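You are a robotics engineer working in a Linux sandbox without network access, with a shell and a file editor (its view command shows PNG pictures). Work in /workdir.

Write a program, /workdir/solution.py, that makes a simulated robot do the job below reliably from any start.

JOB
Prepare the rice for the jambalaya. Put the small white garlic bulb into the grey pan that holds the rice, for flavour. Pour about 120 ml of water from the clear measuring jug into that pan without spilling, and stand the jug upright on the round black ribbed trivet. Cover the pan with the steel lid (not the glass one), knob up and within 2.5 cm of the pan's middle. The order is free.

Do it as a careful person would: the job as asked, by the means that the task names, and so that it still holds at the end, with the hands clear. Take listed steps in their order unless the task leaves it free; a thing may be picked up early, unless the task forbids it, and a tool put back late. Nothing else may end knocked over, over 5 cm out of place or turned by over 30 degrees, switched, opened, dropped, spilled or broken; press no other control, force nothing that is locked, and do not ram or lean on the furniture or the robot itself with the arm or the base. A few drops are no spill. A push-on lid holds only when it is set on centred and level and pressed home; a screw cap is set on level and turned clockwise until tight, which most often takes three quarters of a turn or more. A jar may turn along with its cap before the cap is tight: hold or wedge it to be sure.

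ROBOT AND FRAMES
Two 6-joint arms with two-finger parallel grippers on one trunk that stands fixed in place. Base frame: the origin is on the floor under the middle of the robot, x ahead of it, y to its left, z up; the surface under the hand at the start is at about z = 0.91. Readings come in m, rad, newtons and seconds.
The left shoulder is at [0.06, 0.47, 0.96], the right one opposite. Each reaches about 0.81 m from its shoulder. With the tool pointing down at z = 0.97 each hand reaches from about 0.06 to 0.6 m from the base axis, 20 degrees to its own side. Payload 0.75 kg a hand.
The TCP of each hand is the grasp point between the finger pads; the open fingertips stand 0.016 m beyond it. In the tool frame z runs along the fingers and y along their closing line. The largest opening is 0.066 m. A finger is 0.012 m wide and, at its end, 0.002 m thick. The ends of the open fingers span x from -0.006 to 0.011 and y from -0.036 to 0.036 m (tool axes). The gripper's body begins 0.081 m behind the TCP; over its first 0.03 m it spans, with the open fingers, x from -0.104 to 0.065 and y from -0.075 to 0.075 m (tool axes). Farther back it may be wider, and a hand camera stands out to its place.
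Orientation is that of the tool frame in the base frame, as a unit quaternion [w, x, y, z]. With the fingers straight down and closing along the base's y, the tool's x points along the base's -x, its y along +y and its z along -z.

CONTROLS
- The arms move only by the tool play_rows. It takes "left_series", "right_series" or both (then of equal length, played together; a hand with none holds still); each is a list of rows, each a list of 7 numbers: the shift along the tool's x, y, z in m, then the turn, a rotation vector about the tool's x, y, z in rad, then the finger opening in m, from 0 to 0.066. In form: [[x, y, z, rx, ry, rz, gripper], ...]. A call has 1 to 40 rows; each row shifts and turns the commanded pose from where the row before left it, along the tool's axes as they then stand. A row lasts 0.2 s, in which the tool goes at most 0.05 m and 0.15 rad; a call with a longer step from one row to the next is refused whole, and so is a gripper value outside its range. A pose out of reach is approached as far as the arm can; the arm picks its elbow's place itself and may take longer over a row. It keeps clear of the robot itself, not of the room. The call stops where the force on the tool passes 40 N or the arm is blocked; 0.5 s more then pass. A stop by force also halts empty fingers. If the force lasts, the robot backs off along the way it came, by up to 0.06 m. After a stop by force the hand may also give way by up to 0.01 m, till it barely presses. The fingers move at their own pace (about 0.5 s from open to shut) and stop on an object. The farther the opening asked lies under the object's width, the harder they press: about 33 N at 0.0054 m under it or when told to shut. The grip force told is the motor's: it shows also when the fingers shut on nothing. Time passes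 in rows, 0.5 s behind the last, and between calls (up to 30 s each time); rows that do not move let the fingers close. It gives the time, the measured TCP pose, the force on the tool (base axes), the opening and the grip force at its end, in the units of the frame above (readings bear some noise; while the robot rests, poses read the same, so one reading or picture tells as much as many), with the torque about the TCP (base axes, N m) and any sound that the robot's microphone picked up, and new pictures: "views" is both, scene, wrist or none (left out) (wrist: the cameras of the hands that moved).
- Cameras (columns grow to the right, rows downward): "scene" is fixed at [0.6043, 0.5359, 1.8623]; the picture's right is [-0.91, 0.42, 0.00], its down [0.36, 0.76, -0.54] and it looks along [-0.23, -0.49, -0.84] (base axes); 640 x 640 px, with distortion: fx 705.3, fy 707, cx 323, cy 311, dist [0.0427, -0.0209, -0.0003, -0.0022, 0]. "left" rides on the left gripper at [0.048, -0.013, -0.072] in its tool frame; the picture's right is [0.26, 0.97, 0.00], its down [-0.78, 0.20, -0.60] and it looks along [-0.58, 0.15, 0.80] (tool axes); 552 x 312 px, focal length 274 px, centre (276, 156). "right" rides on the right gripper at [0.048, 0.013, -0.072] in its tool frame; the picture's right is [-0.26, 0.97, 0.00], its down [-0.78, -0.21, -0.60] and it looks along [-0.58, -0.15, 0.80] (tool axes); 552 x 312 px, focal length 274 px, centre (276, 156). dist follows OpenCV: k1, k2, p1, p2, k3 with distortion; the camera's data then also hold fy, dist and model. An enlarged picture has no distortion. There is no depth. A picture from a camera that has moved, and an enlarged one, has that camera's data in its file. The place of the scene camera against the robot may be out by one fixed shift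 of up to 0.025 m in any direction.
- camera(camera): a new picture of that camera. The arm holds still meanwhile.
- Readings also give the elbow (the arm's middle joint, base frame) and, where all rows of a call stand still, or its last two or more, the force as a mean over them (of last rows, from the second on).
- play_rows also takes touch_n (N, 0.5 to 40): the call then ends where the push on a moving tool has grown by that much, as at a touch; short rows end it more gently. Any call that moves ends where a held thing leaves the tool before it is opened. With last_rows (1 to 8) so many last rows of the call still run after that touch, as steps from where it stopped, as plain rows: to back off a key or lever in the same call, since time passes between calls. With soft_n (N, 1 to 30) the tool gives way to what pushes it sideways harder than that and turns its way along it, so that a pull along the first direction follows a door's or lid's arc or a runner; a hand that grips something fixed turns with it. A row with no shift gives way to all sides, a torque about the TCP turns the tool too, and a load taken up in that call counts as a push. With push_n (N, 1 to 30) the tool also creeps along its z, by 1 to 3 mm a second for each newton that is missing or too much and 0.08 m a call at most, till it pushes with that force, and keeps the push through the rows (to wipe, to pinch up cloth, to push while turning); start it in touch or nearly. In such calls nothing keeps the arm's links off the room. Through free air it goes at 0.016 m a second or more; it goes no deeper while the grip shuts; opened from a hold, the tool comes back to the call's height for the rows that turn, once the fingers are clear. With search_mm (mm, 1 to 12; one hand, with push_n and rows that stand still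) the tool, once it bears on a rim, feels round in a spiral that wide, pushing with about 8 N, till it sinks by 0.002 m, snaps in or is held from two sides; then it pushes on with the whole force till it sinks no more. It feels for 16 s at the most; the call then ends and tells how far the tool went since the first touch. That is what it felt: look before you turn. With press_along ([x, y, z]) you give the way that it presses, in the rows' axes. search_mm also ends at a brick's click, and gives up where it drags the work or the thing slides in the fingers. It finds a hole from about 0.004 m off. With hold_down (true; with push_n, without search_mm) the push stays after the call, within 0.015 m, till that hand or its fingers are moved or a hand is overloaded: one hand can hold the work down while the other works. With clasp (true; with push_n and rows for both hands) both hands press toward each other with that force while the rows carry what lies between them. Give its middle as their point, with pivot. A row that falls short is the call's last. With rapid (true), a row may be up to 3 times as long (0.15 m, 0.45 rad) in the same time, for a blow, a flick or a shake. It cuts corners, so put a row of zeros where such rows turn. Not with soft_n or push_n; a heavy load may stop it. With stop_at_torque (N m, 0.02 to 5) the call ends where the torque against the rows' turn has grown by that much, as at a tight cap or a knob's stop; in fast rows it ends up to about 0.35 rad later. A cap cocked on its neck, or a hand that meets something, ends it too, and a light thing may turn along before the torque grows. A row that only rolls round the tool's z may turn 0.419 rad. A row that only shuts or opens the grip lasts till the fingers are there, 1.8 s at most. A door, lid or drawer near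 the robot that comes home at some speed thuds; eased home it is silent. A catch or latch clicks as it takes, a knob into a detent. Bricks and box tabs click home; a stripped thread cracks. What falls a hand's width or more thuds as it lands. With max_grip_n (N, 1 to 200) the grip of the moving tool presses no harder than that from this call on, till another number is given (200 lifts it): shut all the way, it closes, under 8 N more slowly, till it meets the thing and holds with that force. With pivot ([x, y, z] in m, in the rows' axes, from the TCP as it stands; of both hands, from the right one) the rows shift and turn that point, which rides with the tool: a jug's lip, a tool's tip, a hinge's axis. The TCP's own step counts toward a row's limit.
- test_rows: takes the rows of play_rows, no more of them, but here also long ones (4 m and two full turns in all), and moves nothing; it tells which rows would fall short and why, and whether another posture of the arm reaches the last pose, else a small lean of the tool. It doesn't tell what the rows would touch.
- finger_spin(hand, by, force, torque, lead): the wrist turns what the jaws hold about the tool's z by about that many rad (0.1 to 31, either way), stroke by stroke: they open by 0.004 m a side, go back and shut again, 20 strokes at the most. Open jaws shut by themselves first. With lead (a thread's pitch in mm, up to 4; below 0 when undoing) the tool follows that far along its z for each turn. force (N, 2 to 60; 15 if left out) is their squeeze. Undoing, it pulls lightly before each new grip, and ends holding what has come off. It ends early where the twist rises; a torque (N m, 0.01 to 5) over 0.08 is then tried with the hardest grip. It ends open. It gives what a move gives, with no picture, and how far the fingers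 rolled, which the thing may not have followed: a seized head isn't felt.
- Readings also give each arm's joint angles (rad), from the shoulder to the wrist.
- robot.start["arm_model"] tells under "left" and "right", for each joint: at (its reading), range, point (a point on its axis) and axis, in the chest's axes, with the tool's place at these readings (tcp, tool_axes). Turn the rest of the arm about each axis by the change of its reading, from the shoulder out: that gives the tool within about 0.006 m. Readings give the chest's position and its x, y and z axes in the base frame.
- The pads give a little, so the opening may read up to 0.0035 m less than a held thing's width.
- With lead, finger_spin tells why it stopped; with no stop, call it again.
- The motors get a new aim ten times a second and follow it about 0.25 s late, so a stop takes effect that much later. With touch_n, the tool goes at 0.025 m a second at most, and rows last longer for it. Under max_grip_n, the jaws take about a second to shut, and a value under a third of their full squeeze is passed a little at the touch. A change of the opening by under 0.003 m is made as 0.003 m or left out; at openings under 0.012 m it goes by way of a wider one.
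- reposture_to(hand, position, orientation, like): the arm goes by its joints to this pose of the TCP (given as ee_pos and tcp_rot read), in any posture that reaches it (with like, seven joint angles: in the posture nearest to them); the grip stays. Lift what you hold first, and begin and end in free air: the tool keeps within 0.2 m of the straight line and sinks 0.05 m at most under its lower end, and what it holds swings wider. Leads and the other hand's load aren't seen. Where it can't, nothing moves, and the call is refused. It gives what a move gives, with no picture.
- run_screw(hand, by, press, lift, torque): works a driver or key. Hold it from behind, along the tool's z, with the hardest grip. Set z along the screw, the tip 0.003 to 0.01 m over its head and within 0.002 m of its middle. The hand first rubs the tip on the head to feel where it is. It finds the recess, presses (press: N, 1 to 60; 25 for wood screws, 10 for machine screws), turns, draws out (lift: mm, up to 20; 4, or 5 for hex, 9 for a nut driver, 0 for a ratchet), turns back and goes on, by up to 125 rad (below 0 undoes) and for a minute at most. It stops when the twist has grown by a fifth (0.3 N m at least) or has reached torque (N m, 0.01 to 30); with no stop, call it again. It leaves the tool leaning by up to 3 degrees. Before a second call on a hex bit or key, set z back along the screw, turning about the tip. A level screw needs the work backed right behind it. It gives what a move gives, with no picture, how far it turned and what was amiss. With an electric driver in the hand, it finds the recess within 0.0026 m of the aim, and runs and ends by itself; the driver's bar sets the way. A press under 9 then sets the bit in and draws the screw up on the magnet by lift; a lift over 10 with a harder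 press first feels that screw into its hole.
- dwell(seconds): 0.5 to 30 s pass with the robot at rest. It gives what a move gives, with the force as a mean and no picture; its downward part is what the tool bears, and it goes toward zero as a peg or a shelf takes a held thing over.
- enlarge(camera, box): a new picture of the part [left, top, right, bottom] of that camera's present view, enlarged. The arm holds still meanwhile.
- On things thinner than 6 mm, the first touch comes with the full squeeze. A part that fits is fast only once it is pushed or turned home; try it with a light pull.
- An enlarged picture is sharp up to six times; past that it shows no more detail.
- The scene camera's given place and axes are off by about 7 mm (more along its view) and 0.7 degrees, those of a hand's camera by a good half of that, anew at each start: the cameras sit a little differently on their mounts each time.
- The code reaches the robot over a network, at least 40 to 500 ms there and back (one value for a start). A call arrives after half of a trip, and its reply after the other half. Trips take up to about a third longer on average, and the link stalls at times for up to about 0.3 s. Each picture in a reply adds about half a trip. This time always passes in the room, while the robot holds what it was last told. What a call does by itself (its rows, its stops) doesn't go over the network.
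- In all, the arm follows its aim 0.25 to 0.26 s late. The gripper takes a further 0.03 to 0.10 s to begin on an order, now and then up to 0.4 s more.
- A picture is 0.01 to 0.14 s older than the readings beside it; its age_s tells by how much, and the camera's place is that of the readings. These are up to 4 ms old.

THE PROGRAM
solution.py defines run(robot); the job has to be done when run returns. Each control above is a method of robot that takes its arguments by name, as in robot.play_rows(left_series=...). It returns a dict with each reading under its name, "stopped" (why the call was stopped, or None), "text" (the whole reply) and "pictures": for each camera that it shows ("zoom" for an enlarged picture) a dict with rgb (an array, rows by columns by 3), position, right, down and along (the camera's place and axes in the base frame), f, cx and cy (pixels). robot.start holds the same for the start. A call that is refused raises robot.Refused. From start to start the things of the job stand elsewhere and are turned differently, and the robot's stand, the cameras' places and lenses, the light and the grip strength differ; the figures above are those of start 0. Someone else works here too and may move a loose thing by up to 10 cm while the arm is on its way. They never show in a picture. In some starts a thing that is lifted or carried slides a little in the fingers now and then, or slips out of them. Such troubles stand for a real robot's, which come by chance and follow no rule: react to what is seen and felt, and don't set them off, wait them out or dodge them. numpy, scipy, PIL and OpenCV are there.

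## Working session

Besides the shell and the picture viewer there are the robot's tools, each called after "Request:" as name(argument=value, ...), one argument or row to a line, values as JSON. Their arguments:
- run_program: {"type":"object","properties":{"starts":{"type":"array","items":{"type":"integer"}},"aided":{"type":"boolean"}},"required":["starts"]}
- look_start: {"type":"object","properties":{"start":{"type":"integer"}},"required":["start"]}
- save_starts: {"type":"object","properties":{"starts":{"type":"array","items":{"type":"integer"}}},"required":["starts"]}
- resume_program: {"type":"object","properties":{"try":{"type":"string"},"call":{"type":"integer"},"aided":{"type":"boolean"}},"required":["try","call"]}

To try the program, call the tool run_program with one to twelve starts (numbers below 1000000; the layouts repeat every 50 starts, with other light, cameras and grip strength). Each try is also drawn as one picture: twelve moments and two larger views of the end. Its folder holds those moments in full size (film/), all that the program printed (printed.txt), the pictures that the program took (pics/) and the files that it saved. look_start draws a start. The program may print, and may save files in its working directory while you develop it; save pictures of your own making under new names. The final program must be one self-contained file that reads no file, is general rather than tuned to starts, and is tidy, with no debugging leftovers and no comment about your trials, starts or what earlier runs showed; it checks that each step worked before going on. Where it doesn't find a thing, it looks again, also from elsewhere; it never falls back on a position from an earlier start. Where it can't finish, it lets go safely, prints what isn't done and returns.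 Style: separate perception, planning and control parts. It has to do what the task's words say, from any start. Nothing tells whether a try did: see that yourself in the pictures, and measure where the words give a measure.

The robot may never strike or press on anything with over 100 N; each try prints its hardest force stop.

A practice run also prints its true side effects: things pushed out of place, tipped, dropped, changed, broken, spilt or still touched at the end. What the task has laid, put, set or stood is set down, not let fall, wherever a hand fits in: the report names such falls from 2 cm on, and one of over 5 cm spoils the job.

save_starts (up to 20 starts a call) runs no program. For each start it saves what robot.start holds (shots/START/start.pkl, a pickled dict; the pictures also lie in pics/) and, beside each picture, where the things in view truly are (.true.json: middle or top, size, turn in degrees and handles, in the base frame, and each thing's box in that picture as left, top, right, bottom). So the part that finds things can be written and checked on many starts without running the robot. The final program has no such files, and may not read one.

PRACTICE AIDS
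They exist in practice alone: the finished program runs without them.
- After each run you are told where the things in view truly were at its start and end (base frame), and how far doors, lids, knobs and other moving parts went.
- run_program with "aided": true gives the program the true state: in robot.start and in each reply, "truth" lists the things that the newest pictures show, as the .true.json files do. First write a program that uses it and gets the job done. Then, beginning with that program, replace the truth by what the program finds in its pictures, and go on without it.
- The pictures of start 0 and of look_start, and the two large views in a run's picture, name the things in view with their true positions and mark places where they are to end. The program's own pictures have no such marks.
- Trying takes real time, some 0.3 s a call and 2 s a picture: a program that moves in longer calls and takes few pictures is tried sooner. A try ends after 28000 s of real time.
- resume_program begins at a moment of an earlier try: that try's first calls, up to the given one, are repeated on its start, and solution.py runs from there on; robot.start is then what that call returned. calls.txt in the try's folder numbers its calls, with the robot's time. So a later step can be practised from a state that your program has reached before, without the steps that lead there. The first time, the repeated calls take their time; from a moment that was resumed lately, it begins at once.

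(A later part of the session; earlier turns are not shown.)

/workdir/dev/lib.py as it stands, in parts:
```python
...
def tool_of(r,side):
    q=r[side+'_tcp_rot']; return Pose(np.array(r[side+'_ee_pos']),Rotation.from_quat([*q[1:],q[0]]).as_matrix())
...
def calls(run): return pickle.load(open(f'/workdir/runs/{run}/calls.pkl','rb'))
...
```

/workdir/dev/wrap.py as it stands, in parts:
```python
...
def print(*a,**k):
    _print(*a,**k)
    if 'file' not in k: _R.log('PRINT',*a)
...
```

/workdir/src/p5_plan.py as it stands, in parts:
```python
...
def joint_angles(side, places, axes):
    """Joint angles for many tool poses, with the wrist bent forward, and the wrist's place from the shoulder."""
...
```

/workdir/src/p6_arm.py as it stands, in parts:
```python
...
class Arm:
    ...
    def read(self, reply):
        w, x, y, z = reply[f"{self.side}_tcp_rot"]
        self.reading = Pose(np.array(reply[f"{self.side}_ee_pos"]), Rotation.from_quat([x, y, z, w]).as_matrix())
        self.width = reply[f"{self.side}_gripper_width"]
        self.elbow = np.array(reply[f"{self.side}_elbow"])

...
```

```bash
cd /workdir && cat dev/wrap.py dev/forces.py dev/lib.py dev/fits.py dev/pert.py; cat runs/017_start27/log.txt | cut -c1-220 | tail -70
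```

```text
# ---------------- development wrapper
import pickle, time, traceback
np.set_printoptions(precision=4, suppress=True, linewidth=200)
_TN={'pan':'rice pan','steel lid':'steel lid','trivet':'trivet','garlic':'garlic bulb','jug':'measuring jug'}
class _Rec:
    def __init__(s,robot): s.robot=robot; s.start=robot.start; s.Refused=robot.Refused; s.n=0; s.calls=[]; s.fits=[]; s.T={}; s.t=0; s.note(robot.start); s.f=open('log.txt','w')
    def note(s,r):
        seen=set()
        for t in r.get('truth',[]):
            if 'centre' in t and t['name'] not in seen: s.T[t['name']]=t; seen.add(t['name'])
        s.t=r.get('time_s',s.t)
    def log(s,*a): print(f'[{s.n} {s.t:.0f}s]',*a,file=s.f,flush=True)
    def __getattr__(s,name):
        def f(**kw):
            t0=time.time(); r=getattr(s.robot,name)(**kw); s.n+=1; s.note(r); s.calls.append((s.n,name,kw,dict(r),time.time()-t0))
            extra=[l for l in r['text'].split('\n') if not l.startswith(('left_','right_','time_s','chest','left joints','right joints','stops so far','taken')) and 'of its own' not in l]
            if extra: s.log(name,extra)
            return r
        return f
def _true(name):
    t=_R.T.get(_TN[name])
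    if t is None: return None
    c=np.array(t['centre'],float); c[2]=t['foot_top_z'][0]; a=rad(t['yaw'])
    if name=='jug': c=c-0.013*level_direction(a)
    return Pose(c,yawed(a)),t['tilt']
_mm=lambda v:np.round(np.asarray(v)*1000).astype(int).tolist()
def _note(view,shape,guess,s,least,who,t0,args=None):
    _R.fits.append(dict(n=_R.n,who=who,shape=[k for k in('JUG','JUG_BODY','PAN','LID','TRIVET','GARLIC') if globals()[k] is shape][0],cam=(view.camera.at,view.camera.axes),usable=view.usable>0,guess=(guess.at,guess.axes),args=args,pose=s and (s.pose.at,s.pose.axes),merit=s and s.merit,truth=_R.T.get(_TN[shape.name])))
    if s is None: _R.log(who,shape.name,'NONE'); return None
    tr=_true(shape.name); h=UP*shape.height/2
    _R.log(who,shape.name,f'sup {s.support:.2f}/{s.snugness:.2f}/{s.shown:.2f}{"" if s.beats(least) else " REJECTED"} shift',_mm(s.pose(h)-guess(h)),'turn',np.degrees(rotvec_of(s.pose.axes@guess.axes.T)).round(1),f'tilt {np.degrees(s.pose.tilt):.1f}',(f'true {_mm(s.pose.at-tr[0].at)} t{tr[1]}'+(f' y{np.degrees(wrapped(s.pose.yaw-tr[0].yaw)):.0f}' if shape is JUG else '')) if tr and who!='home_in' else '')
_locate=locate
def locate(view,shape,guess,across,vertical,tilt,least=0.45,swing=np.pi):
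    who=traceback.extract_stack(limit=2)[0].name
    if who=='locate': return _locate(view,shape,guess,across,vertical,tilt,least)
    t0=time.time(); s=_locate(view,shape,guess,across,vertical,tilt,least,swing)
    _note(view,shape,guess,s or _locate(view,shape,guess,across,vertical,tilt,-1.0,swing),least if s else 2,who,t0,(across,vertical,tilt,least,swing))
    return s
_refine=refine
def refine(view,shape,pose,*a,**k):
    s=_refine(view,shape,pose,*a,**k)
    if traceback.extract_stack(limit=2)[0].name=='drift': _note(view,shape,pose,s,0.35,'drift',0)
    return s
_register=register
def register(view,things,tcp,angle):
    s=_register(view,things,tcp,angle)
    _R.fits.append(dict(n=_R.n,who='register',shape=None,cam=(view.camera.at,view.camera.axes),usable=view.usable>0,things={k:(things[globals()[k]].at,things[globals()[k]].axes) for k in('JUG','PAN','LID','TRIVET','GARLIC') if globals()[k] in things},tcp=tcp,angle=angle,pose=s and (s.pose.at,s.pose.axes),merit=s and s.merit))
    _R.log('register',s and f'sup {s.support:.2f}/{s.shown:.2f} tcp {_mm(s.pose.inverse()(tcp)-tcp)} turn {np.degrees(rotvec_of(s.pose.axes.T)).round(1)}')
    return s
_gs=garlic_shows_in
def garlic_shows_in(view,pan):
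    r=_gs(view,pan); _R.log('garlic shows',r); return r
_wi=water_in
def water_in(view,jug,**k):
    r=_wi(view,jug,**k)
    if 'step' not in k: _R.log('water %.1f keeps at %.2f'%(r,np.degrees(tilt_keeping(r))))
    return r
def _traced(cls,name,after):
    f=getattr(cls,name)
    def g(self,*a,**k):
        try: r=f(self,*a,**k)
        except Exception as e: _R.log(name,'raised',repr(e)); raise
        _R.log(name,after(self,a,r)); return r
    setattr(cls,name,g)
_traced(Arm,'settle',lambda s,a,r:f'{s.side} left {_mm(a[0].at-s.tool.at)} {np.degrees(s.tool.gap_to(a[0])[1]):.1f}deg q2 {_mm(s.leads.edges[:,1])} offset {_mm(s.offset)} twist {np.degrees(rotvec_of(s.twist)).round(1)}')
_traced(Arm,'grip',lambda s,a,r:f'{a[0].shape.name} width {s.width} truth {_R.T.get(_TN[a[0].shape.name],{}).get("centre")}')
_traced(Arm,'lower',lambda s,a,r:f'left {_mm(a[0].at-s.tool.at)} truth {_R.T.get(_TN[s.load.shape.name],{}).get("centre")}')
_traced(Arm,'release',lambda s,a,r:f'width {s.width} tool {s.tool.at}')
_traced(Job,'tip',lambda s,a,r:f'aimed {np.degrees(a[1]):.2f} reached {np.degrees(r):.2f}')
_ro=Job.route_of
def _route_of(plan,purpose):
    g=plan.route[-1] if plan.route else None
    _R.log('plan',purpose,f'{plan.cost:.2f}',g and f'{g.at} heading {np.degrees(wrapped(bearing(g.axes[:,1])-np.pi/2)):.0f} lean {np.degrees(np.arccos(-g.axes[2,2])):.0f}'); return _ro(plan,purpose)
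Job.route_of=staticmethod(_route_of)
_print=print
def print(*a,**k):
    _print(*a,**k)
    if 'file' not in k: _R.log('PRINT',*a)
_run=run
def run(robot):
    global _R
    _R=_Rec(robot)
    try: (_MAIN if '_MAIN' in globals() else _run)(_R)
    except Exception: print(traceback.format_exc())
    finally: pickle.dump((_R.start,_R.calls,_R.fits),open('calls.pkl','wb'))
# forces.py run side from to
exec(open('/workdir/dev/lib.py').read())
C=calls(sys.argv[1]); sd=sys.argv[2]
for n,name,kw,r,t in C[1]:
    if int(sys.argv[3])<=n<=int(sys.argv[4]) and sd+'_series' in kw:
        rows=np.array(kw[sd+'_series']); print(n,r['time_s'],len(rows),{k:v for k,v in kw.items() if 'series' not in k},r[sd+'_ee_pos'],r[sd+'_force'],r[sd+'_ft_torque'],r[sd+'_gripper_width'],r['stopped'])
import sys,glob,pickle,json,time
import numpy as np
np.set_printoptions(precision=4,suppress=True,linewidth=200)
for f in sorted(glob.glob('/workdir/src/p*.py')): exec(compile(open(f).read(),f,'exec'))
def shot(s):
    d=pickle.load(open(f'/workdir/shots/{s}/start.pkl','rb')); T={}
    for c in ['scene','left','right']:
        for t in json.load(open(f'/workdir/shots/{s}/pics/000_{c}.true.json'))['things']:
            if 'centre' in t: T.setdefault(t['name'],t)
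            elif t['name']=='trivet': T.setdefault('trivet',dict(t,centre=t['top'][:2]+[0.919]))
    return d,T
def tool_of(r,side):
    q=r[side+'_tcp_rot']; return Pose(np.array(r[side+'_ee_pos']),Rotation.from_quat([*q[1:],q[0]]).as_matrix())
def draw(view,curves,scale=1,crop=None,col=(0,0,255),im=None,every=2):
    if im is None: im=cv2.resize(view.rgb[...,::-1].astype(np.uint8),None,fx=scale,fy=scale,interpolation=cv2.INTER_CUBIC)
    for k,p in curves:
        for u,v in ((view.project(p)[::every]+0.5)*scale-0.5).round().astype(int):
            if 0<=u<im.shape[1] and 0<=v<im.shape[0]: im[v,u]=col; im[min(v+1,im.shape[0]-1),u]=col
    return im
def mont(ims,cols,name='a.png',scale=1):
    rows=[]
    for k in range(0,len(ims),cols):
        r=ims[k:k+cols]; H=max(i.shape[0] for i in r)
        rows.append(np.hstack([np.pad(i,((0,H-i.shape[0]),(0,0),(0,0))) for i in r]))
    W=max(r.shape[1] for r in rows)
    im=np.vstack([np.pad(r,((0,0),(0,W-r.shape[1]),(0,0))) for r in rows])
    if scale!=1: im=cv2.resize(im,None,fx=scale,fy=scale,interpolation=cv2.INTER_AREA)
    cv2.imwrite('/workdir/pics/'+name,im)
def calls(run): return pickle.load(open(f'/workdir/runs/{run}/calls.pkl','rb'))
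def truths(r):
    T={}
    for t in r.get('truth',[]):
        if 'centre' in t: T.setdefault(t['name'],t)
    return T
def true_pose(T,name):
    t=T[name]; c=np.array(t['centre'],float); c[2]=t.get('foot_top_z',[0.91])[0]; a=rad(t['yaw'])
    if name=='measuring jug': c=c-0.013*level_direction(a)
    return Pose(c,yawed(a))
def flank(eye,heights,radii,kind):
    slope=np.gradient(radii,heights); rho=np.hypot(eye[0],eye[1])
    half=np.arccos(np.clip((radii+slope*(eye[2]-heights))/rho,-1,1)); out=[]
    for s in (1,-1):
        a=bearing(eye)+s*half; p=np.column_stack([radii*np.cos(a),radii*np.sin(a),heights]); out.append((kind,p[::s]))
    return out
def mount_of(st,side):
    p=st['pictures'][side]; M=tool_of(st,side).inverse()@View.reported_camera(p); v=View(p,M); c=finger_outline(0.066)
    g=np.mgrid[-12:13:1.5,-12:13:1.5,-8:9:4].reshape(3,-1).T/1000
    f=fit_outline(v,c,Pose(g[match(v,c,2.0,g).argmax()],np.eye(3)),[0.005]*3+[0.007]*3,6)
    return f.pose.inverse()@M
def handview(r,last,side,M):
    T=tool_of(last,side); v=View(r['pictures'][side],T@M)
    for sd in(1,-1): v.hide(T(np.vstack([finger_corners(last[side+'_gripper_width'],sd,z) for z in(0.016,-0.045,-0.07)])))
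    return v,T
def fitview(C,f):
    st,cs,_=C; r=[c for c in cs if c[0]==f['n']][0][3]; p=list(r['pictures'].values())[0]
    v=View(p,Pose(*f['cam'])); v.usable=f['usable'].astype(np.float32); return v
def showfit(C,f,scale=1,pose=None):
    v=fitview(C,f)
    if f['who']=='register':
        im=cv2.resize((v.rgb[...,::-1]*(0.6+0.4*v.usable[...,None])).astype(np.uint8),None,fx=scale,fy=scale,interpolation=cv2.INTER_CUBIC)
        cs=[(k,Pose(*P)(q)) for sh,P in f['things'].items() for k,q in globals()[sh].curves(v,Pose(*P))]
        draw(v,cs,scale,im=im,col=(255,0,0),every=4); P=pose or (f['pose'] and Pose(*f['pose']))
        if P: draw(v,[(k,P(q)) for k,q in cs],scale,im=im)
        cv2.putText(im,f"{f['n']} reg {f['merit'] and round(f['merit'],2)}",(4,14),0,0.5,(0,255,0),1); return im
    S=globals()[f['shape']]; g=Pose(*f['guess'])
    im=cv2.resize((v.rgb[...,::-1]*(0.6+0.4*v.usable[...,None])).astype(np.uint8),None,fx=scale,fy=scale,interpolation=cv2.INTER_CUBIC)
    draw(v,[(k,g(p)) for k,p in S.curves(v,g)],scale,im=im,col=(255,0,0),every=3)
    P=pose or (f['pose'] and Pose(*f['pose']))
    if P: draw(v,[(k,P(p)) for k,p in S.curves(v,P)],scale,im=im,col=(0,0,255),every=2)
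    cv2.putText(im,f"{f['n']} {f['who']} {f['merit'] and round(f['merit'],2)}",(4,14),0,0.5,(0,255,0),1); return im
# fits.py cols scale run:n,n,n ...
exec(open('/workdir/dev/lib.py').read())
ims=[]
for a in sys.argv[3:]:
    run,ns=a.split(':'); C=calls(run)
    for f in C[2]:
        if (ns.isalpha() and (ns==f['who'] or ns.upper()==f['shape'])) or str(f['n']) in ns.split(','): ims.append(showfit(C,f,float(sys.argv[2])))
mont(ims,int(sys.argv[1]))
__name__='x'
exec(open('/workdir/dev/plan.py').read())
for s in range(int(sys.argv[2]),int(sys.argv[3])):
    o=f'{s}:'
    for k in range(4):
        rng=np.random.default_rng(s*10+k); d,T=shot(s); w=world_of(T); eye=np.array(d['pictures']['scene']['position'])
        sh={'j':JUG,'l':LID,'g':GARLIC}[sys.argv[1]]
        if k>=2:
            for _ in range(50):
                p=w[sh].at+0.09*level_direction(rng.uniform(0,6.28))
                if all(level_distance(p,q.at)>o2.radius+sh.radius+0.02 for o2,q in w.poses.items() if o2 is not sh) and all(level_distance(p,[c.x,c.y])>c.radius+sh.radius+0.02 for c in w.clutter) and p[0]>0.32: w.poses[sh]=Pose(p,w[sh].axes); break
        side='right' if sh is JUG else 'left'
        P=Planner(side,rng.normal(0,0.004,3),turn(rng.normal(0,rad(2.2),3)),w,eye)
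        p={'j':P.jug_grasp,'l':P.lid_grasp,'g':P.garlic_grasp}[sys.argv[1]](parking_pose(side)); o+=f' {p.cost:.1f}'
    print(o,'yaw',deg(w[JUG].yaw),flush=True)
[34 59s] settle left left [0, 0, 4] 0.6deg q2 [-44, -5] offset [4, -39, 5] twist [ 0.4  1.2 -5.4]
[35 59s] drift pan sup 0.96/0.87/0.80 shift [0, 0, 0] turn [-0.  0. -0.] tilt 0.0 true [1, -41, 0] t0
[36 61s] settle left left [0, 0, 0] 0.4deg q2 [-44, -4] offset [4, -39, 5] twist [ 0.4  1.2 -5.4]
[37 61s] drift pan sup 0.95/0.87/0.83 shift [0, 0, 0] turn [-0. -0.  0.] tilt 0.0 true [1, -41, 0] t0
[40 67s] lower left [1, 1, -9] truth [0.604, -0.001, 0.984]
[41 67s] drift pan sup 0.95/0.86/0.73 shift [0, 0, 0] turn [ 0. -0. -0.] tilt 0.0 true [1, -41, 0] t0
[43 69s] release width 0.0659 tool [ 0.6099 -0.0455  0.9803]
[46 80s] register sup 0.82/0.54 tcp [-7, 3, 2] turn [-1.8 -1.  -1.8]
[47 80s] garlic shows True
[49 86s] confirm jug sup 0.87/0.79/1.00 shift [-3, -1, -4] turn [-0.2 -0.1 -0. ] tilt 0.2 true [-3, -46, -4] t0 y-0
[49 86s] water 327.7 keeps at 59.25
[51 92s] register sup 0.74/0.54 tcp [0, -6, 1] turn [ 0.2  1.5 -2.2]
[51 92s] plan the jug 4.95 [ 0.5296 -0.212   1.0075] heading -30 lean 76
[52 98s] settle right left [0, 1, 4] 1.1deg q2 [-30, 11] offset [-1, -46, 1] twist [-0.5  1.3  2.3]
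[53 98s] drift jug sup 0.93/0.82/1.00 shift [-3, -1, -3] turn [-0.2 -0.  -0.1] tilt 0.2 true [-3, -46, -3] t0 y-0
[56 104s] settle right left [0, 0, 1] 0.4deg q2 [-40, 1] offset [-1, -46, 1] twist [-0.5  1.3  2.3]
[57 104s] drift jug sup 0.93/0.83/1.00 shift [-3, -1, -4] turn [-0.2 -0.  -0.1] tilt 0.2 true [-3, -46, -4] t0 y-0
[58 106s] settle right left [-1, 0, 2] 0.4deg q2 [-40, 0] offset [-1, -46, 1] twist [-0.5  1.3  2.3]
[59 108s] settle right left [0, 0, 0] 0.2deg q2 [-40, -1] offset [-1, -46, 1] twist [-0.5  1.3  2.3]
[60 108s] drift jug sup 0.92/0.81/0.89 shift [-3, -1, -3] turn [-0.2 -0.  -0.1] tilt 0.2 true [-3, -46, -3] t0 y-0
[60 108s] settle right left [0, 0, 0] 0.2deg q2 [-40, -1] offset [-1, -46, 1] twist [-0.5  1.3  2.3]
[61 110s] grip jug width 0.0064 truth [0.497, -0.24, 0.983]
[63 112s] sight_held jug sup 0.86/0.73/0.81 shift [-5, 3, -3] turn [-1.2  0.3 -2.2] tilt 5.1 true [-5, -39, 5] t5 y0
[64 112s] confirm pan sup 0.95/0.86/1.00 shift [0, 0, 0] turn [-0. -0. -0.] tilt 0.0 true [1, -41, 0] t0
[64 112s] plan the side of the pan 2.96 [0.3674 0.1486 1.102 ] heading 56 lean 79
[65 122s] settle right left [-2, 1, -3] 1.7deg q2 [-51, -14] offset [-4, -45, -4] twist [-0.5  1.3  2.3]
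[66 122s] sight_held jug sup 0.84/0.72/1.00 shift [2, -1, -3] turn [-1.2  1.   0.2] tilt 2.1 true [-7, -42, 0] t2 y-0
[67 126s] settle right left [-1, 0, 2] 0.8deg q2 [-51, -15] offset [-1, -46, -8] twist [-0.5  1.3  2.3]
[68 126s] sight_held jug sup 0.84/0.72/1.00 shift [1, 0, 0] turn [ 0.1 -0.1  0.2] tilt 0.6 true [-4, -41, -3] t1 y0
[68 126s] water 326.9 keeps at 59.28
[69 133s] play_rows ['stopped in row 14 (right hand): the force on the tool passed its limit at 40 N (the readings are from after the stop); the commanded pose is now the measured one']
[70 134s] play_rows ['stopped in row 4 (right hand): the force on the tool passed its limit at 40 N (the readings are from after the stop); the commanded pose is now the measured one']
[71 136s] play_rows ['stopped in row 7 (right hand): the force on the tool passed its limit at 40 N (the readings are from after the stop); the commanded pose is now the measured one']
[72 137s] play_rows ['stopped in row 4 (right hand): the force on the tool passed its limit at 40 N (the readings are from after the stop); the commanded pose is now the measured one']
[73 139s] play_rows ['stopped in row 7 (right hand): the force on the tool passed its limit at 40 N (the readings are from after the stop); the commanded pose is now the measured one']
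[74 140s] play_rows ['stopped in row 4 (right hand): the force on the tool passed its limit at 40 N (the readings are from after the stop); the commanded pose is now the measured one']
[75 142s] play_rows ['stopped in row 4 (right hand): the force on the tool passed its limit at 40 N (the readings are from after the stop); the commanded pose is now the measured one']
[76 143s] play_rows ['stopped in row 6 (right hand): the force on the tool passed its limit at 40 N (the readings are from after the stop); the commanded pose is now the measured one']
[77 145s] play_rows ['stopped in row 7 (right hand): the force on the tool passed its limit at 40 N (the readings are from after the stop); the commanded pose is now the measured one']
[78 147s] play_rows ['stopped in row 4 (right hand): the force on the tool passed its limit at 40 N (the readings are from after the stop); the commanded pose is now the measured one']
[79 148s] play_rows ['stopped in row 4 (right hand): the force on the tool passed its limit at 40 N (the readings are from after the stop); the commanded pose is now the measured one']
[80 149s] play_rows ['stopped in row 4 (right hand): the force on the tool passed its limit at 40 N (the readings are from after the stop); the commanded pose is now the measured one']
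[80 149s] tip raised Setback('the right arm did not get through: stopped in row 4 (right hand): the force on the tool passed its limit at 40 N (the readings are from after the stop); the commanded pose is now the measure
[80 149s] PRINT Trying again, because the right arm did not get through: stopped in row 4 (right hand): the force on the tool passed its limit at 40 N (the readings are from after the stop); the commanded pose is now the
[81 149s] confirm pan sup 0.95/0.86/1.00 shift [0, 0, 0] turn [-0. -0. -0.] tilt 0.0 true [1, -41, 0] t0
[81 149s] plan the side of the pan 2.84 [0.3157 0.0389 1.102 ] heading 80 lean 80
[82 151s] play_rows ['stopped in row 5 (right hand): the force on the tool passed its limit at 40 N (the readings are from after the stop); the commanded pose is now the measured one']
[83 153s] play_rows ['stopped in row 6 (right hand): the force on the tool passed its limit at 40 N (the readings are from after the stop); the commanded pose is now the measured one']
[84 154s] play_rows ['stopped in row 5 (right hand): the force on the tool passed its limit at 40 N (the readings are from after the stop); the commanded pose is now the measured one']
[85 156s] play_rows ['stopped in row 5 (right hand): the force on the tool passed its limit at 40 N (the readings are from after the stop); the commanded pose is now the measured one']
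[86 157s] play_rows ['stopped in row 4 (right hand): the force on the tool passed its limit at 40 N (the readings are from after the stop); the commanded pose is now the measured one']
[87 159s] play_rows ['stopped in row 5 (right hand): the force on the tool passed its limit at 40 N (the readings are from after the stop); the commanded pose is now the measured one']
[87 159s] PRINT Trying again, because the right arm did not get through: stopped in row 5 (right hand): the force on the tool passed its limit at 40 N (the readings are from after the stop); the commanded pose is now the
[88 159s] confirm pan sup 0.95/0.86/1.00 shift [0, 0, 0] turn [-0. -0. -0.] tilt 0.0 true [1, -41, 0] t0
[88 159s] plan the side of the pan 2.59 [0.3157 0.0389 1.102 ] heading 80 lean 80
[89 161s] play_rows ['stopped in row 5 (right hand): the force on the tool passed its limit at 40 N (the readings are from after the stop); the commanded pose is now the measured one']
[90 162s] play_rows ['stopped in row 5 (right hand): the force on the tool passed its limit at 40 N (the readings are from after the stop); the commanded pose is now the measured one']
[91 164s] play_rows ['stopped in row 5 (right hand): the force on the tool passed its limit at 40 N (the readings are from after the stop); the commanded pose is now the measured one']
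[92 165s] play_rows ['stopped in row 5 (right hand): the force on the tool passed its limit at 40 N (the readings are from after the stop); the commanded pose is now the measured one']
[93 167s] play_rows ['stopped in row 5 (right hand): the force on the tool passed its limit at 40 N (the readings are from after the stop); the commanded pose is now the measured one']
[94 168s] play_rows ['stopped in row 4 (right hand): the force on the tool passed its limit at 40 N (the readings are from after the stop); the commanded pose is now the measured one']
[94 168s] PRINT Stopping, because the right arm did not get through: stopped in row 4 (right hand): the force on the tool passed its limit at 40 N (the readings are from after the stop); the commanded pose is now the mea
[94 168s] plan the place for the jug 0.26 [ 0.5451 -0.2202  1.0475] heading -28 lean 80
[95 170s] play_rows ['stopped in row 5 (right hand): the force on the tool passed its limit at 40 N (the readings are from after the stop); the commanded pose is now the measured one']
[96 171s] play_rows ['stopped in row 4 (right hand): the force on the tool passed its limit at 40 N (the readings are from after the stop); the commanded pose is now the measured one']
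[97 172s] play_rows ['stopped in row 3 (right hand): the force on the tool passed its limit at 40 N (the readings are from after the stop); the commanded pose is now the measured one']
[98 174s] play_rows ['stopped in row 4 (right hand): the force on the tool passed its limit at 40 N (the readings are from after the stop); the commanded pose is now the measured one']
[99 175s] play_rows ['stopped in row 5 (right hand): the force on the tool passed its limit at 40 N (the readings are from after the stop); the commanded pose is now the measured one']
[100 177s] play_rows ['stopped in row 5 (right hand): the force on the tool passed its limit at 40 N (the readings are from after the stop); the commanded pose is now the measured one']
[100 177s] PRINT The right arm stays where it is, because the right arm did not get through: stopped in row 5 (right hand): the force on the tool passed its limit at 40 N (the readings are from after the stop); the comma
```

```bash
cd /workdir && cat > dev/fj.py <<'EOF'
# fj.py run side from to : forces with joints
exec(open('/workdir/dev/lib.py').read())
C=calls(sys.argv[1]); sd=sys.argv[2]
for n,name,kw,r,t in C[1]:
    if int(sys.argv[3])<=n<=int(sys.argv[4]) and sd+'_series' in kw:
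        T=tool_of(r,sd); q,w=joint_angles(sd,T.at[None],T.axes[None])
        print(n,f"{r['time_s']:.0f}",len(kw[sd+'_series']),np.round(T.at,3),'q',np.round(r[sd+'_joint angles'],2),'span %.3f'%np.linalg.norm(w),'F',r[sd+'_force'],'T',r[sd+'_ft_torque'],(r['stopped'] or '')[:18])
EOF
python dev/fj.py 017_start27 right 50 90; echo; python dev/fj.py 017_start0 right 55 110
```

```text
50 92 16 [ 0.368 -0.293  1.133] q [ 0.54 -0.07  0.    1.41 -0.02  1.68  0.08] span 0.497 F [-11.4, -7.7, -9.2] T [-0.11, 0.29, 0.05] 
52 98 16 [ 0.447 -0.118  1.087] q [ 1.03  0.54  0.    0.93 -0.87  1.65  1.44] span 0.565 F [10.1, 18.0, 5.5] T [-0.22, 0.08, -0.21] 
54 101 10 [ 0.491 -0.139  1.01 ] q [ 1.02  0.64  0.    1.31 -1.36  1.47  1.88] span 0.513 F [-0.5, -0.1, 3.8] T [0.04, 0.2, -0.01] 
55 102 5 [ 0.492 -0.143  1.01 ] q [ 1.02  0.63  0.    1.33 -1.37  1.48  1.89] span 0.511 F [11.6, 18.0, -4.4] T [0.17, 0.19, 0.25] 
56 104 4 [ 0.493 -0.144  1.016] q [ 1.01  0.62  0.    1.32 -1.37  1.48  1.89] span 0.513 F [-0.3, 1.3, -8.1] T [-0.14, -0.16, -0.2] 
58 106 7 [ 0.51  -0.153  1.011] q [ 0.98  0.63  0.    1.32 -1.39  1.44  1.89] span 0.512 F [1.6, 4.3, 4.5] T [0.04, 0.04, -0.34] 
59 108 8 [ 0.531 -0.166  1.006] q [ 0.93  0.65  0.    1.31 -1.4   1.39  1.88] span 0.514 F [-12.2, -14.7, 1.3] T [0.0, 0.09, -0.34] 
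61 110 1 [ 0.532 -0.166  1.006] q [ 0.92  0.65  0.    1.31 -1.4   1.39  1.87] span 0.515 F [-11.1, -15.9, 1.9] T [-0.02, 0.29, 0.04] 
62 112 10 [ 0.531 -0.166  1.05 ] q [ 0.92  0.59  0.    1.25 -1.37  1.41  1.79] span 0.524 F [1.8, 0.8, -14.7] T [0.39, -0.42, 0.36] 
65 122 33 [0.373 0.192 1.109] q [ 1.19  0.7   0.    0.89 -1.    0.28  0.96] span 0.569 F [0.2, 3.3, 1.4] T [0.16, 0.48, -0.28] 
67 126 4 [0.371 0.195 1.108] q [ 1.2   0.72  0.    0.88 -1.11  0.28  1.06] span 0.570 F [-5.1, -21.2, 0.2] T [0.14, 0.48, -0.26] 
69 133 24 [0.414 0.175 1.135] q [ 1.09  0.71  0.    0.78 -0.26  0.28  0.66] span 0.580 F [0.1, -2.2, -1.8] T [0.55, 0.12, 0.05] stopped in row 14 
70 134 17 [0.411 0.177 1.133] q [ 1.1   0.71  0.    0.78 -0.29  0.28  0.66] span 0.580 F [-1.3, -2.2, -2.0] T [0.42, -0.09, 0.07] stopped in row 4 (
71 136 17 [0.414 0.176 1.138] q [ 1.09  0.71  0.    0.78 -0.29  0.27  0.66] span 0.581 F [1.3, -0.6, -2.5] T [0.49, 0.11, 0.1] stopped in row 7 (
72 137 17 [0.411 0.177 1.131] q [ 1.1   0.71  0.    0.79 -0.31  0.28  0.69] span 0.580 F [-3.5, -11.2, -4.8] T [0.49, -0.03, 0.09] stopped in row 4 (
73 139 17 [0.413 0.176 1.141] q [ 1.09  0.71  0.    0.77 -0.28  0.27  0.67] span 0.581 F [2.4, 3.6, 0.6] T [0.53, 0.11, 0.09] stopped in row 7 (
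74 140 16 [0.408 0.178 1.135] q [ 1.1   0.71  0.    0.78 -0.29  0.28  0.68] span 0.580 F [-4.3, -13.0, -4.9] T [0.48, -0.09, 0.09] stopped in row 4 (
75 142 19 [0.408 0.178 1.135] q [ 1.1   0.71  0.    0.78 -0.32  0.28  0.69] span 0.580 F [-2.2, -4.7, -3.2] T [0.42, -0.06, 0.09] stopped in row 4 (
76 143 19 [0.402 0.182 1.137] q [ 1.12  0.71  0.    0.79 -0.41  0.26  0.74] span 0.579 F [-5.3, -18.1, -7.7] T [0.44, -0.04, 0.13] stopped in row 6 (
77 145 19 [0.402 0.18  1.142] q [ 1.12  0.71  0.    0.76 -0.37  0.3   0.68] span 0.581 F [-11.3, -28.6, -11.5] T [0.47, 0.06, 0.07] stopped in row 7 (
78 147 19 [0.405 0.18  1.145] q [ 1.11  0.71  0.    0.76 -0.34  0.28  0.67] span 0.582 F [-3.0, -8.8, -4.5] T [0.47, -0.03, 0.11] stopped in row 4 (
79 148 18 [0.405 0.18  1.137] q [ 1.11  0.71  0.    0.78 -0.34  0.27  0.69] span 0.580 F [0.9, 0.2, -2.2] T [0.47, 0.06, 0.13] stopped in row 4 (
80 149 19 [0.405 0.179 1.134] q [ 1.11  0.71  0.    0.78 -0.34  0.28  0.69] span 0.580 F [-1.0, -1.3, -1.4] T [0.47, -0.07, 0.11] stopped in row 4 (
82 151 18 [0.402 0.178 1.134] q [ 1.11  0.71  0.    0.76 -0.26  0.35  0.61] span 0.582 F [-9.6, -22.9, -11.3] T [0.44, 0.05, -0.01] stopped in row 5 (
83 153 18 [0.404 0.177 1.14 ] q [ 1.11  0.71  0.    0.74 -0.28  0.36  0.62] span 0.583 F [-5.9, -18.5, -7.9] T [0.06, 0.4, -0.03] stopped in row 6 (
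84 154 18 [0.402 0.178 1.141] q [ 1.11  0.71  0.    0.74 -0.27  0.35  0.62] span 0.583 F [-1.3, -8.0, -4.7] T [-0.01, 0.48, -0.07] stopped in row 5 (
85 156 17 [0.402 0.178 1.141] q [ 1.11  0.71  0.    0.74 -0.25  0.35  0.6 ] span 0.583 F [-9.9, -24.8, -12.5] T [0.3, 0.05, 0.01] stopped in row 5 (
86 157 17 [0.402 0.178 1.142] q [ 1.11  0.71  0.    0.75 -0.26  0.34  0.61] span 0.583 F [-10.5, -27.1, -11.9] T [0.2, 0.13, 0.01] stopped in row 4 (
87 159 17 [0.402 0.177 1.138] q [ 1.11  0.71  0.    0.75 -0.24  0.36  0.59] span 0.583 F [-7.6, -21.6, -8.6] T [-0.07, 0.47, -0.05] stopped in row 5 (
89 161 18 [0.399 0.176 1.141] q [ 1.11  0.71  0.    0.72 -0.21  0.42  0.56] span 0.585 F [-10.4, -23.8, -10.8] T [0.0, 0.41, -0.01] stopped in row 5 (
90 162 18 [0.399 0.175 1.148] q [ 1.11  0.71  0.    0.7  -0.2   0.43  0.54] span 0.587 F [-11.9, -29.9, -14.1] T [0.43, 0.14, 0.08] stopped in row 5 (

55 111 12 [ 0.286 -0.412  1.114] q [ 0.45 -0.72  0.    2.08 -0.24  1.31  0.71] span 0.356 F [7.5, 3.0, 8.4] T [-0.07, 0.36, -0.02] 
57 114 10 [ 0.313 -0.419  1.029] q [ 0.71 -0.83  0.    2.65 -1.04  0.82  1.49] span 0.205 F [-1.2, -3.0, 7.5] T [-0.08, 0.17, -0.29] 
59 117 7 [ 0.328 -0.422  1.018] q [ 0.6  -0.77  0.    2.66 -1.08  0.68  1.51] span 0.202 F [-4.9, 0.5, 8.8] T [-0.04, 0.09, -0.29] 
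60 119 8 [ 0.348 -0.429  1.   ] q [ 0.47 -0.66  0.    2.66 -1.18  0.53  1.56] span 0.200 F [-7.0, 0.7, 1.0] T [-0.16, 0.05, -0.28] 
61 121 4 [ 0.349 -0.43   1.002] q [ 0.47 -0.66  0.    2.66 -1.2   0.54  1.58] span 0.201 F [-0.8, 2.8, -6.1] T [-0.05, 0.11, -0.27] 
63 123 1 [ 0.35  -0.431  1.004] q [ 0.47 -0.66  0.    2.66 -1.19  0.54  1.58] span 0.202 F [1.9, 3.7, -0.6] T [-0.33, -0.31, -0.29] 
64 125 10 [ 0.348 -0.431  1.046] q [ 0.47 -0.73  0.    2.54 -0.94  0.64  1.26] span 0.235 F [6.2, -1.2, -15.4] T [-0.38, -0.18, 0.25] 
67 136 31 [ 0.656 -0.256  1.092] q [ 0.26  0.37  0.    1.32  0.68  0.46 -0.58] span 0.512 F [2.6, 0.7, 2.5] T [-0.55, 0.0, 0.24] 
68 138 5 [ 0.654 -0.258  1.101] q [ 0.26  0.35  0.    1.34  0.7   0.44 -0.61] span 0.510 F [24.7, 5.6, -3.2] T [-0.54, -0.06, 0.21] 
70 144 13 [ 0.711 -0.239  1.124] q [ 0.26  0.54  0.    1.05  0.85  0.4  -0.72] span 0.551 F [-23.6, -3.1, -8.5] T [-0.42, -0.51, -0.21] 
72 149 11 [ 0.709 -0.243  1.097] q [ 0.25  0.55  0.    1.11  0.89  0.4  -0.81] span 0.544 F [-21.1, -4.9, -8.5] T [-0.3, -0.48, -0.17] stopped in row 4 (
73 151 13 [ 0.711 -0.244  1.102] q [ 0.25  0.55  0.    1.1   0.92  0.39 -0.79] span 0.544 F [-5.0, -1.0, -3.2] T [-0.13, -0.43, -0.23] stopped in row 6 (
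74 152 13 [ 0.709 -0.243  1.098] q [ 0.25  0.55  0.    1.11  0.9   0.4  -0.81] span 0.544 F [2.1, 0.5, -2.0] T [-0.16, -0.35, -0.17] stopped in row 4 (
75 154 13 [ 0.71  -0.244  1.099] q [ 0.25  0.55  0.    1.11  0.91  0.39 -0.81] span 0.543 F [0.7, 0.3, -1.7] T [-0.19, -0.41, -0.24] stopped in row 5 (
76 156 13 [ 0.708 -0.243  1.096] q [ 0.25  0.54  0.    1.12  0.91  0.4  -0.81] span 0.543 F [-3.0, -0.5, -2.7] T [-0.17, -0.39, -0.26] stopped in row 5 (
77 158 14 [ 0.709 -0.244  1.097] q [ 0.25  0.54  0.    1.11  0.91  0.4  -0.8 ] span 0.543 F [-5.8, -0.7, -2.7] T [-0.17, -0.42, -0.25] stopped in row 6 (
79 161 22 [ 0.704 -0.249  1.134] q [ 0.26  0.52  0.    1.    0.53  0.49 -0.39] span 0.557 F [-19.0, -3.1, -10.8] T [-0.46, -0.44, -0.11] stopped in row 8 (
80 162 21 [ 0.702 -0.25   1.148] q [ 0.26  0.5   0.    1.    0.55  0.49 -0.42] span 0.557 F [-18.9, -3.0, -10.3] T [-0.44, -0.37, -0.11] stopped in row 7 (
81 164 20 [ 0.7   -0.248  1.15 ] q [ 0.26  0.5   0.    1.    0.53  0.49 -0.39] span 0.557 F [-19.9, -3.2, -10.1] T [-0.45, -0.41, -0.12] stopped in row 6 (
82 166 20 [ 0.7   -0.248  1.147] q [ 0.26  0.5   0.    1.    0.54  0.49 -0.4 ] span 0.556 F [-19.8, -2.5, -11.0] T [-0.44, -0.39, -0.07] stopped in row 6 (
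83 168 20 [ 0.701 -0.247  1.144] q [ 0.26  0.5   0.    1.    0.55  0.5  -0.4 ] span 0.557 F [-18.0, -2.9, -9.4] T [-0.44, -0.37, -0.07] stopped in row 6 (
84 170 20 [ 0.699 -0.25   1.155] q [ 0.26  0.48  0.    1.01  0.56  0.48 -0.43] span 0.556 F [-22.2, -3.4, -11.7] T [-0.43, -0.52, -0.19] stopped in row 6 (
86 172 20 [ 0.691 -0.252  1.144] q [ 0.28  0.45  0.    1.07  0.42  0.46 -0.28] span 0.548 F [-15.5, -3.7, -10.3] T [-0.45, -0.38, -0.1] stopped in row 5 (
87 174 20 [ 0.69  -0.255  1.142] q [ 0.28  0.44  0.    1.1   0.44  0.44 -0.31] span 0.544 F [-18.4, -3.6, -9.3] T [-0.44, -0.42, -0.09] stopped in row 6 (
88 176 20 [ 0.686 -0.255  1.145] q [ 0.28  0.43  0.    1.12  0.42  0.43 -0.28] span 0.542 F [-17.6, -3.7, -10.6] T [-0.41, -0.43, -0.07] stopped in row 7 (
89 178 20 [ 0.685 -0.256  1.142] q [ 0.28  0.42  0.    1.13  0.39  0.42 -0.25] span 0.540 F [-21.8, -4.1, -11.6] T [-0.42, -0.55, -0.13] stopped in row 6 (
90 180 20 [ 0.686 -0.255  1.139] q [ 0.28  0.42  0.    1.14  0.4   0.42 -0.26] span 0.540 F [-17.4, -3.5, -10.2] T [-0.4, -0.43, -0.07] stopped in row 6 (
91 182 20 [ 0.684 -0.256  1.146] q [ 0.28  0.41  0.    1.14  0.39  0.41 -0.24] span 0.539 F [-19.3, -4.2, -10.6] T [-0.42, -0.41, -0.13] stopped in row 7 (
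92 187 20 [ 0.476 -0.333  1.079] q [-0.12  0.38  0.    1.48  1.23  1.77 -1.8 ] span 0.485 F [-1.6, 1.0, -1.3] T [0.23, -0.62, -0.39] 
93 189 6 [ 0.475 -0.336  1.068] q [-0.12  0.4   0.    1.48  1.21  1.78 -1.8 ] span 0.484 F [-3.9, 1.2, -2.1] T [0.37, -0.56, -0.14] 
95 195 8 [ 0.488 -0.312  1.084] q [-0.08  0.42  0.    1.49  1.37  1.75 -1.89] span 0.483 F [-1.9, -1.1, -1.4] T [0.0, -0.38, 0.32] 
96 196 5 [ 0.483 -0.315  1.076] q [-0.09  0.42  0.    1.5   1.33  1.76 -1.9 ] span 0.482 F [-0.2, 0.7, -1.5] T [0.2, -0.62, -0.43] 
98 201 4 [ 0.484 -0.321  1.078] q [-0.1   0.42  0.    1.5   1.34  1.77 -1.92] span 0.482 F [0.2, 0.3, -2.4] T [-0.12, -0.45, -0.1] 
99 203 7 [ 0.484 -0.321  1.055] q [-0.1   0.45  0.    1.53  1.32  1.75 -1.98] span 0.476 F [1.7, -0.4, -0.1] T [0.39, -0.36, 0.2] 
100 206 10 [ 0.483 -0.321  1.033] q [-0.1   0.48  0.    1.56  1.31  1.74 -2.04] span 0.470 F [-0.6, -1.0, -0.6] T [0.43, -0.39, 0.14] 
101 208 6 [ 0.483 -0.32   1.029] q [-0.1   0.49  0.    1.57  1.32  1.74 -2.05] span 0.468 F [1.8, 1.1, 4.6] T [-0.2, -0.23, 0.1] 
102 210 7 [ 0.484 -0.319  1.028] q [-0.1   0.49  0.    1.57  1.33  1.74 -2.05] span 0.468 F [-3.9, 0.8, 8.7] T [-0.26, 0.02, 0.03] 
103 211 2 [ 0.486 -0.316  1.032] q [-0.09  0.49  0.    1.57  1.35  1.74 -2.07] span 0.468 F [2.0, -1.8, -6.2] T [-0.05, -0.23, 0.35] 
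104 213 1 [ 0.487 -0.315  1.035] q [-0.09  0.49  0.    1.57  1.37  1.74 -2.06] span 0.469 F [1.8, -1.1, -4.3] T [-0.06, -0.06, 0.0] 
105 214 2 [ 0.487 -0.315  1.035] q [-0.09  0.49  0.    1.57  1.37  1.74 -2.06] span 0.469 F [1.7, -0.4, -4.4] T [-0.03, 0.0, -0.02] 
106 216 10 [ 0.491 -0.369  1.053] q [-0.21  0.51  0.    1.5   1.35  1.86 -2.04] span 0.482 F [-15.8, 5.4, -0.3] T [-0.02, -0.07, -0.38] 
107 223 27 [ 0.232 -0.584  1.174] q [-0.7  -0.39  0.    1.58  0.13  2.01 -0.59] span 0.466 F [1.2, 0.2, -8.1] T [-0.1, -0.32, -0.01] 
```

```bash
cd /workdir && grep -v "play_rows" runs/017_start0/log.txt | cut -c1-200 | head -100
```

```text
[4 6s] confirm pan sup 0.91/0.68/1.00 shift [1, 2, 4] turn [ 0.4  0.5 -0. ] tilt 0.6 true [-14, 9, -14] t0
[6 6s] confirm steel lid sup 0.84/0.82/1.00 shift [0, 0, 0] turn [-0.4 -0.2 -0. ] tilt 0.5 true [-15, 11, 0] t0
[8 6s] confirm trivet sup 0.70/0.68/1.00 shift [0, 3, 4] turn [-0.4 -0.1  0. ] tilt 0.4 true [-12, 11, 4] t0
[10 6s] confirm jug sup 0.83/0.72/1.00 shift [-2, -1, -5] turn [   0.1   -0.4 -110.4] tilt 0.4 true [-13, 2, -5] t0 y1
[10 6s] water 401.9 keeps at 55.97
[12 6s] confirm garlic sup 0.73/0.59/1.00 shift [3, 4, 14] turn [-0.1  0.  -0. ] tilt 0.1 true [-13, 14, 14] t0
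[15 26s] home_in pan sup 0.85/0.72/1.00 shift [18, 10, -9] turn [ 2.4  1.6 -0.1] tilt 2.9 
[16 26s] register sup 0.81/0.57 tcp [6, 6, 3] turn [ 0.6  0.3 -2.4]
[17 26s] drift pan sup 0.90/0.68/1.00 shift [0, 0, 0] turn [ 0.  0. -0.] tilt 0.0 true [-14, 9, 0] t0
[18 26s] confirm garlic sup 0.72/0.58/1.00 shift [3, 4, 14] turn [-0.1  0.  -0. ] tilt 0.1 true [-13, 14, 14] t0
[20 33s] home_in garlic sup 0.80/0.62/1.00 shift [-10, 4, 15] turn [-0.  0.  0.] tilt 0.0 
[20 33s] plan the garlic 0.11 [0.405  0.2429 0.9354] heading -33 lean 10
[21 37s] settle left left [-1, -1, 1] 0.5deg q2 [-33, -4] offset [-7, 0, -12] twist [ 0.6 -2.2  2.3]
[22 37s] home_in garlic sup 0.77/0.64/1.00 shift [6, -4, -9] turn [-0. -0.  0.] tilt 0.0 
[24 41s] settle left left [0, -1, 0] 0.2deg q2 [-33, 3] offset [-12, 4, -3] twist [ 0.6 -2.2  2.3]
[25 41s] home_in garlic sup 0.83/0.70/1.00 shift [0, 0, -1] turn [-0. -0. -0.] tilt 0.0 
[26 44s] settle left left [-1, 0, -1] 0.5deg q2 [-33, 4] offset [-12, 4, -2] twist [ 0.6 -2.2  2.3]
[27 46s] settle left left [0, -1, 0] 0.4deg q2 [-33, 8] offset [-12, 4, -2] twist [ 0.6 -2.2  2.3]
[28 46s] home_in garlic sup 0.81/0.70/0.96 shift [0, 0, -1] turn [ 0. -0.  0.] tilt 0.0 
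[28 46s] settle left left [1, -1, -1] 0.4deg q2 [-33, 8] offset [-12, 4, -1] twist [ 0.6 -2.2  2.3]
[29 48s] grip garlic width 0.054 truth [0.419, 0.234, 0.936]
[31 51s] confirm pan sup 0.90/0.69/1.00 shift [0, 0, 0] turn [ 0.  0. -0.] tilt 0.1 true [-14, 9, 0] t0
[31 51s] plan the pan 5.20 [ 0.4988 -0.0114  0.9526] heading 115 lean 27
[32 61s] settle left left [-2, 1, 9] 1.0deg q2 [-36, -5] offset [-17, 3, 3] twist [ 0.6 -2.2  2.3]
[33 61s] register sup 0.86/0.49 tcp [5, -1, 6] turn [-2.7 -0.5  1. ]
[33 61s] plan the pan 4.78 [ 0.4988 -0.0115  0.9556] heading 115 lean 28
[34 65s] settle left left [0, -2, 4] 0.9deg q2 [-36, -9] offset [-12, 2, 9] twist [0.8 0.4 1.2]
[35 65s] drift pan sup 0.84/0.70/0.62 shift [0, 0, 0] turn [-0.   0.1  0. ] tilt 0.1 true [-14, 9, 0] t0
[37 69s] settle left left [0, 0, 3] 0.5deg q2 [-36, -5] offset [-12, 2, 9] twist [0.8 0.4 1.2]
[38 69s] drift pan sup 0.87/0.73/0.60 shift [0, 0, 0] turn [-0.  0. -0.] tilt 0.0 true [-14, 9, 0] t0
[41 77s] lower left [-1, 0, -9] truth [0.509, -0.016, 0.957]
[42 77s] drift pan sup 0.84/0.63/0.65 shift [-2, 1, -1] turn [ 0.   0.1 -0. ] tilt 0.1 true [-14, 9, -1] t0
[44 80s] release width 0.0659 tool [ 0.4995 -0.0091  0.9549]
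[49 94s] register sup 0.68/0.60 tcp [-2, -10, 16] turn [-0.9 -0.3 -0.1]
[50 94s] garlic shows True
[52 100s] confirm jug sup 0.82/0.67/1.00 shift [-2, -5, -6] turn [-0.3  0.1  0. ] tilt 0.4 true [-14, 1, -6] t0 y1
[52 100s] water 400.2 keeps at 56.04
[54 106s] register sup 0.57/0.53 tcp [7, -4, -1] turn [-6.2 -1.7  1.1]
[54 106s] plan the jug 3.29 [ 0.3386 -0.4298  1.0052] heading -14 lean 57
[55 111s] settle right left [0, 0, 0] 0.5deg q2 [-31, 13] offset [-11, -1, 2] twist [ 6.2  0.7 -1.8]
[56 111s] drift jug sup 0.86/0.66/1.00 shift [-1, -3, -4] turn [-0.4 -0.1 -0.7] tilt 0.4 true [-13, 3, -4] t0 y-0
[57 114s] settle right left [0, -1, -1] 0.5deg q2 [-31, 18] offset [-11, -1, 2] twist [ 6.2  0.7 -1.8]
[58 114s] drift jug sup 0.87/0.68/1.00 shift [-1, -3, -4] turn [-0.4 -0.1 -0.7] tilt 0.4 true [-13, 3, -4] t0 y-0
[59 117s] settle right left [0, -2, -1] 0.7deg q2 [-31, 28] offset [-11, -1, 2] twist [ 6.2  0.7 -1.8]
[61 121s] settle right left [0, 1, 1] 0.3deg q2 [-63, 20] offset [-11, -1, 2] twist [ 6.2  0.7 -1.8]
[62 121s] drift jug sup 0.55/0.43/1.00 shift [2, -1, -4] turn [-0.3 -0.1  1. ] tilt 0.3 true [-14, -2, -4] t0 y1
[62 121s] settle right left [0, 1, 1] 0.3deg q2 [-63, 20] offset [-11, -1, 2] twist [ 6.2  0.7 -1.8]
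[63 123s] grip jug width 0.0084 truth [0.378, -0.344, 0.984]
[65 125s] sight_held jug sup 0.86/0.73/0.98 shift [-12, 7, -6] turn [-1.2  3.8  7.7] tilt 8.8 true [-23, -4, 10] t9 y-0
[66 125s] confirm pan sup 0.86/0.68/1.00 shift [-6, 9, -4] turn [ 0.1  0.1 -0. ] tilt 0.2 true [-15, 7, -4] t0
[66 125s] plan the side of the pan 1.01 [ 0.6469 -0.2526  1.0986] heading 23 lean 63
[68 138s] settle right left [1, 0, -1] 2.0deg q2 [-61, -9] offset [-8, 6, -2] twist [ 6.2  0.7 -1.8]
[69 138s] sight_held jug sup 0.72/0.59/1.00 shift [-15, 13, -17] turn [-3.8  9.1 15.3] tilt 9.5 true [-23, -2, 6] t9 y14
[70 144s] settle right left [-1, 0, 0] 0.5deg q2 [-61, -13] offset [1, 39, -12] twist [ 6.2  0.7 -1.8]
[71 144s] sight_held jug sup 0.80/0.66/1.00 shift [-1, 4, 5] turn [  0.2   0.2 -13.3] tilt 0.3 true [-14, 6, -3] t0 y-0
[77 158s] PRINT Trying again, because the right arm did not get through: stopped in row 6 (right hand): the force on the tool passed its limit at 40 N (the readings are from after the stop); the comma
[78 158s] confirm pan sup 0.81/0.68/1.00 shift [0, 0, 1] turn [-0.   0.1 -0. ] tilt 0.1 true [-14, 9, 1] t0
[78 158s] plan the side of the pan 1.67 [ 0.4708 -0.2953  1.1119] heading -15 lean 72
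[84 170s] PRINT Trying again, because the right arm did not get through: stopped in row 6 (right hand): the force on the tool passed its limit at 40 N (the readings are from after the stop); the comma
[85 170s] confirm pan sup 0.82/0.69/1.00 shift [0, 0, 1] turn [-0.   0.1 -0. ] tilt 0.1 true [-14, 9, 1] t0
[85 170s] plan the side of the pan 1.48 [ 0.4708 -0.2953  1.1119] heading -15 lean 72
[91 182s] PRINT Stopping, because the right arm did not get through: stopped in row 7 (right hand): the force on the tool passed its limit at 40 N (the readings are from after the stop); the commanded
[91 182s] plan the place for the jug 0.14 [ 0.4593 -0.3102  1.0574] heading 93 lean 72
[93 189s] settle right left [0, -2, -4] 1.3deg q2 [-61, 7] offset [-16, 27, -7] twist [ 6.2  0.7 -1.8]
[94 189s] sight_held jug sup 0.75/0.61/0.93 shift [-11, -26, 1] turn [-8.   5.4  1.5] tilt 8.5 true [-22, -13, 11] t10 y-1
[96 196s] settle right left [0, -1, 1] 0.2deg q2 [-61, 6] offset [-25, 8, -17] twist [ 6.2  0.7 -1.8]
[97 196s] sight_held jug sup 0.87/0.74/0.94 shift [-1, 4, 3] turn [-0.9  1.2  1.1] tilt 1.3 true [-18, -1, -3] t1 y-0
[98 201s] settle right left [0, 0, -2] 0.5deg q2 [-61, 6] offset [-25, 15, -17] twist [ 6.2  0.7 -1.8]
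[103 211s] lower left [-2, -5, 4] truth [0.395, -0.328, 0.984]
[105 214s] release width 0.0313 tool [ 0.4764 -0.316   1.0373]
```

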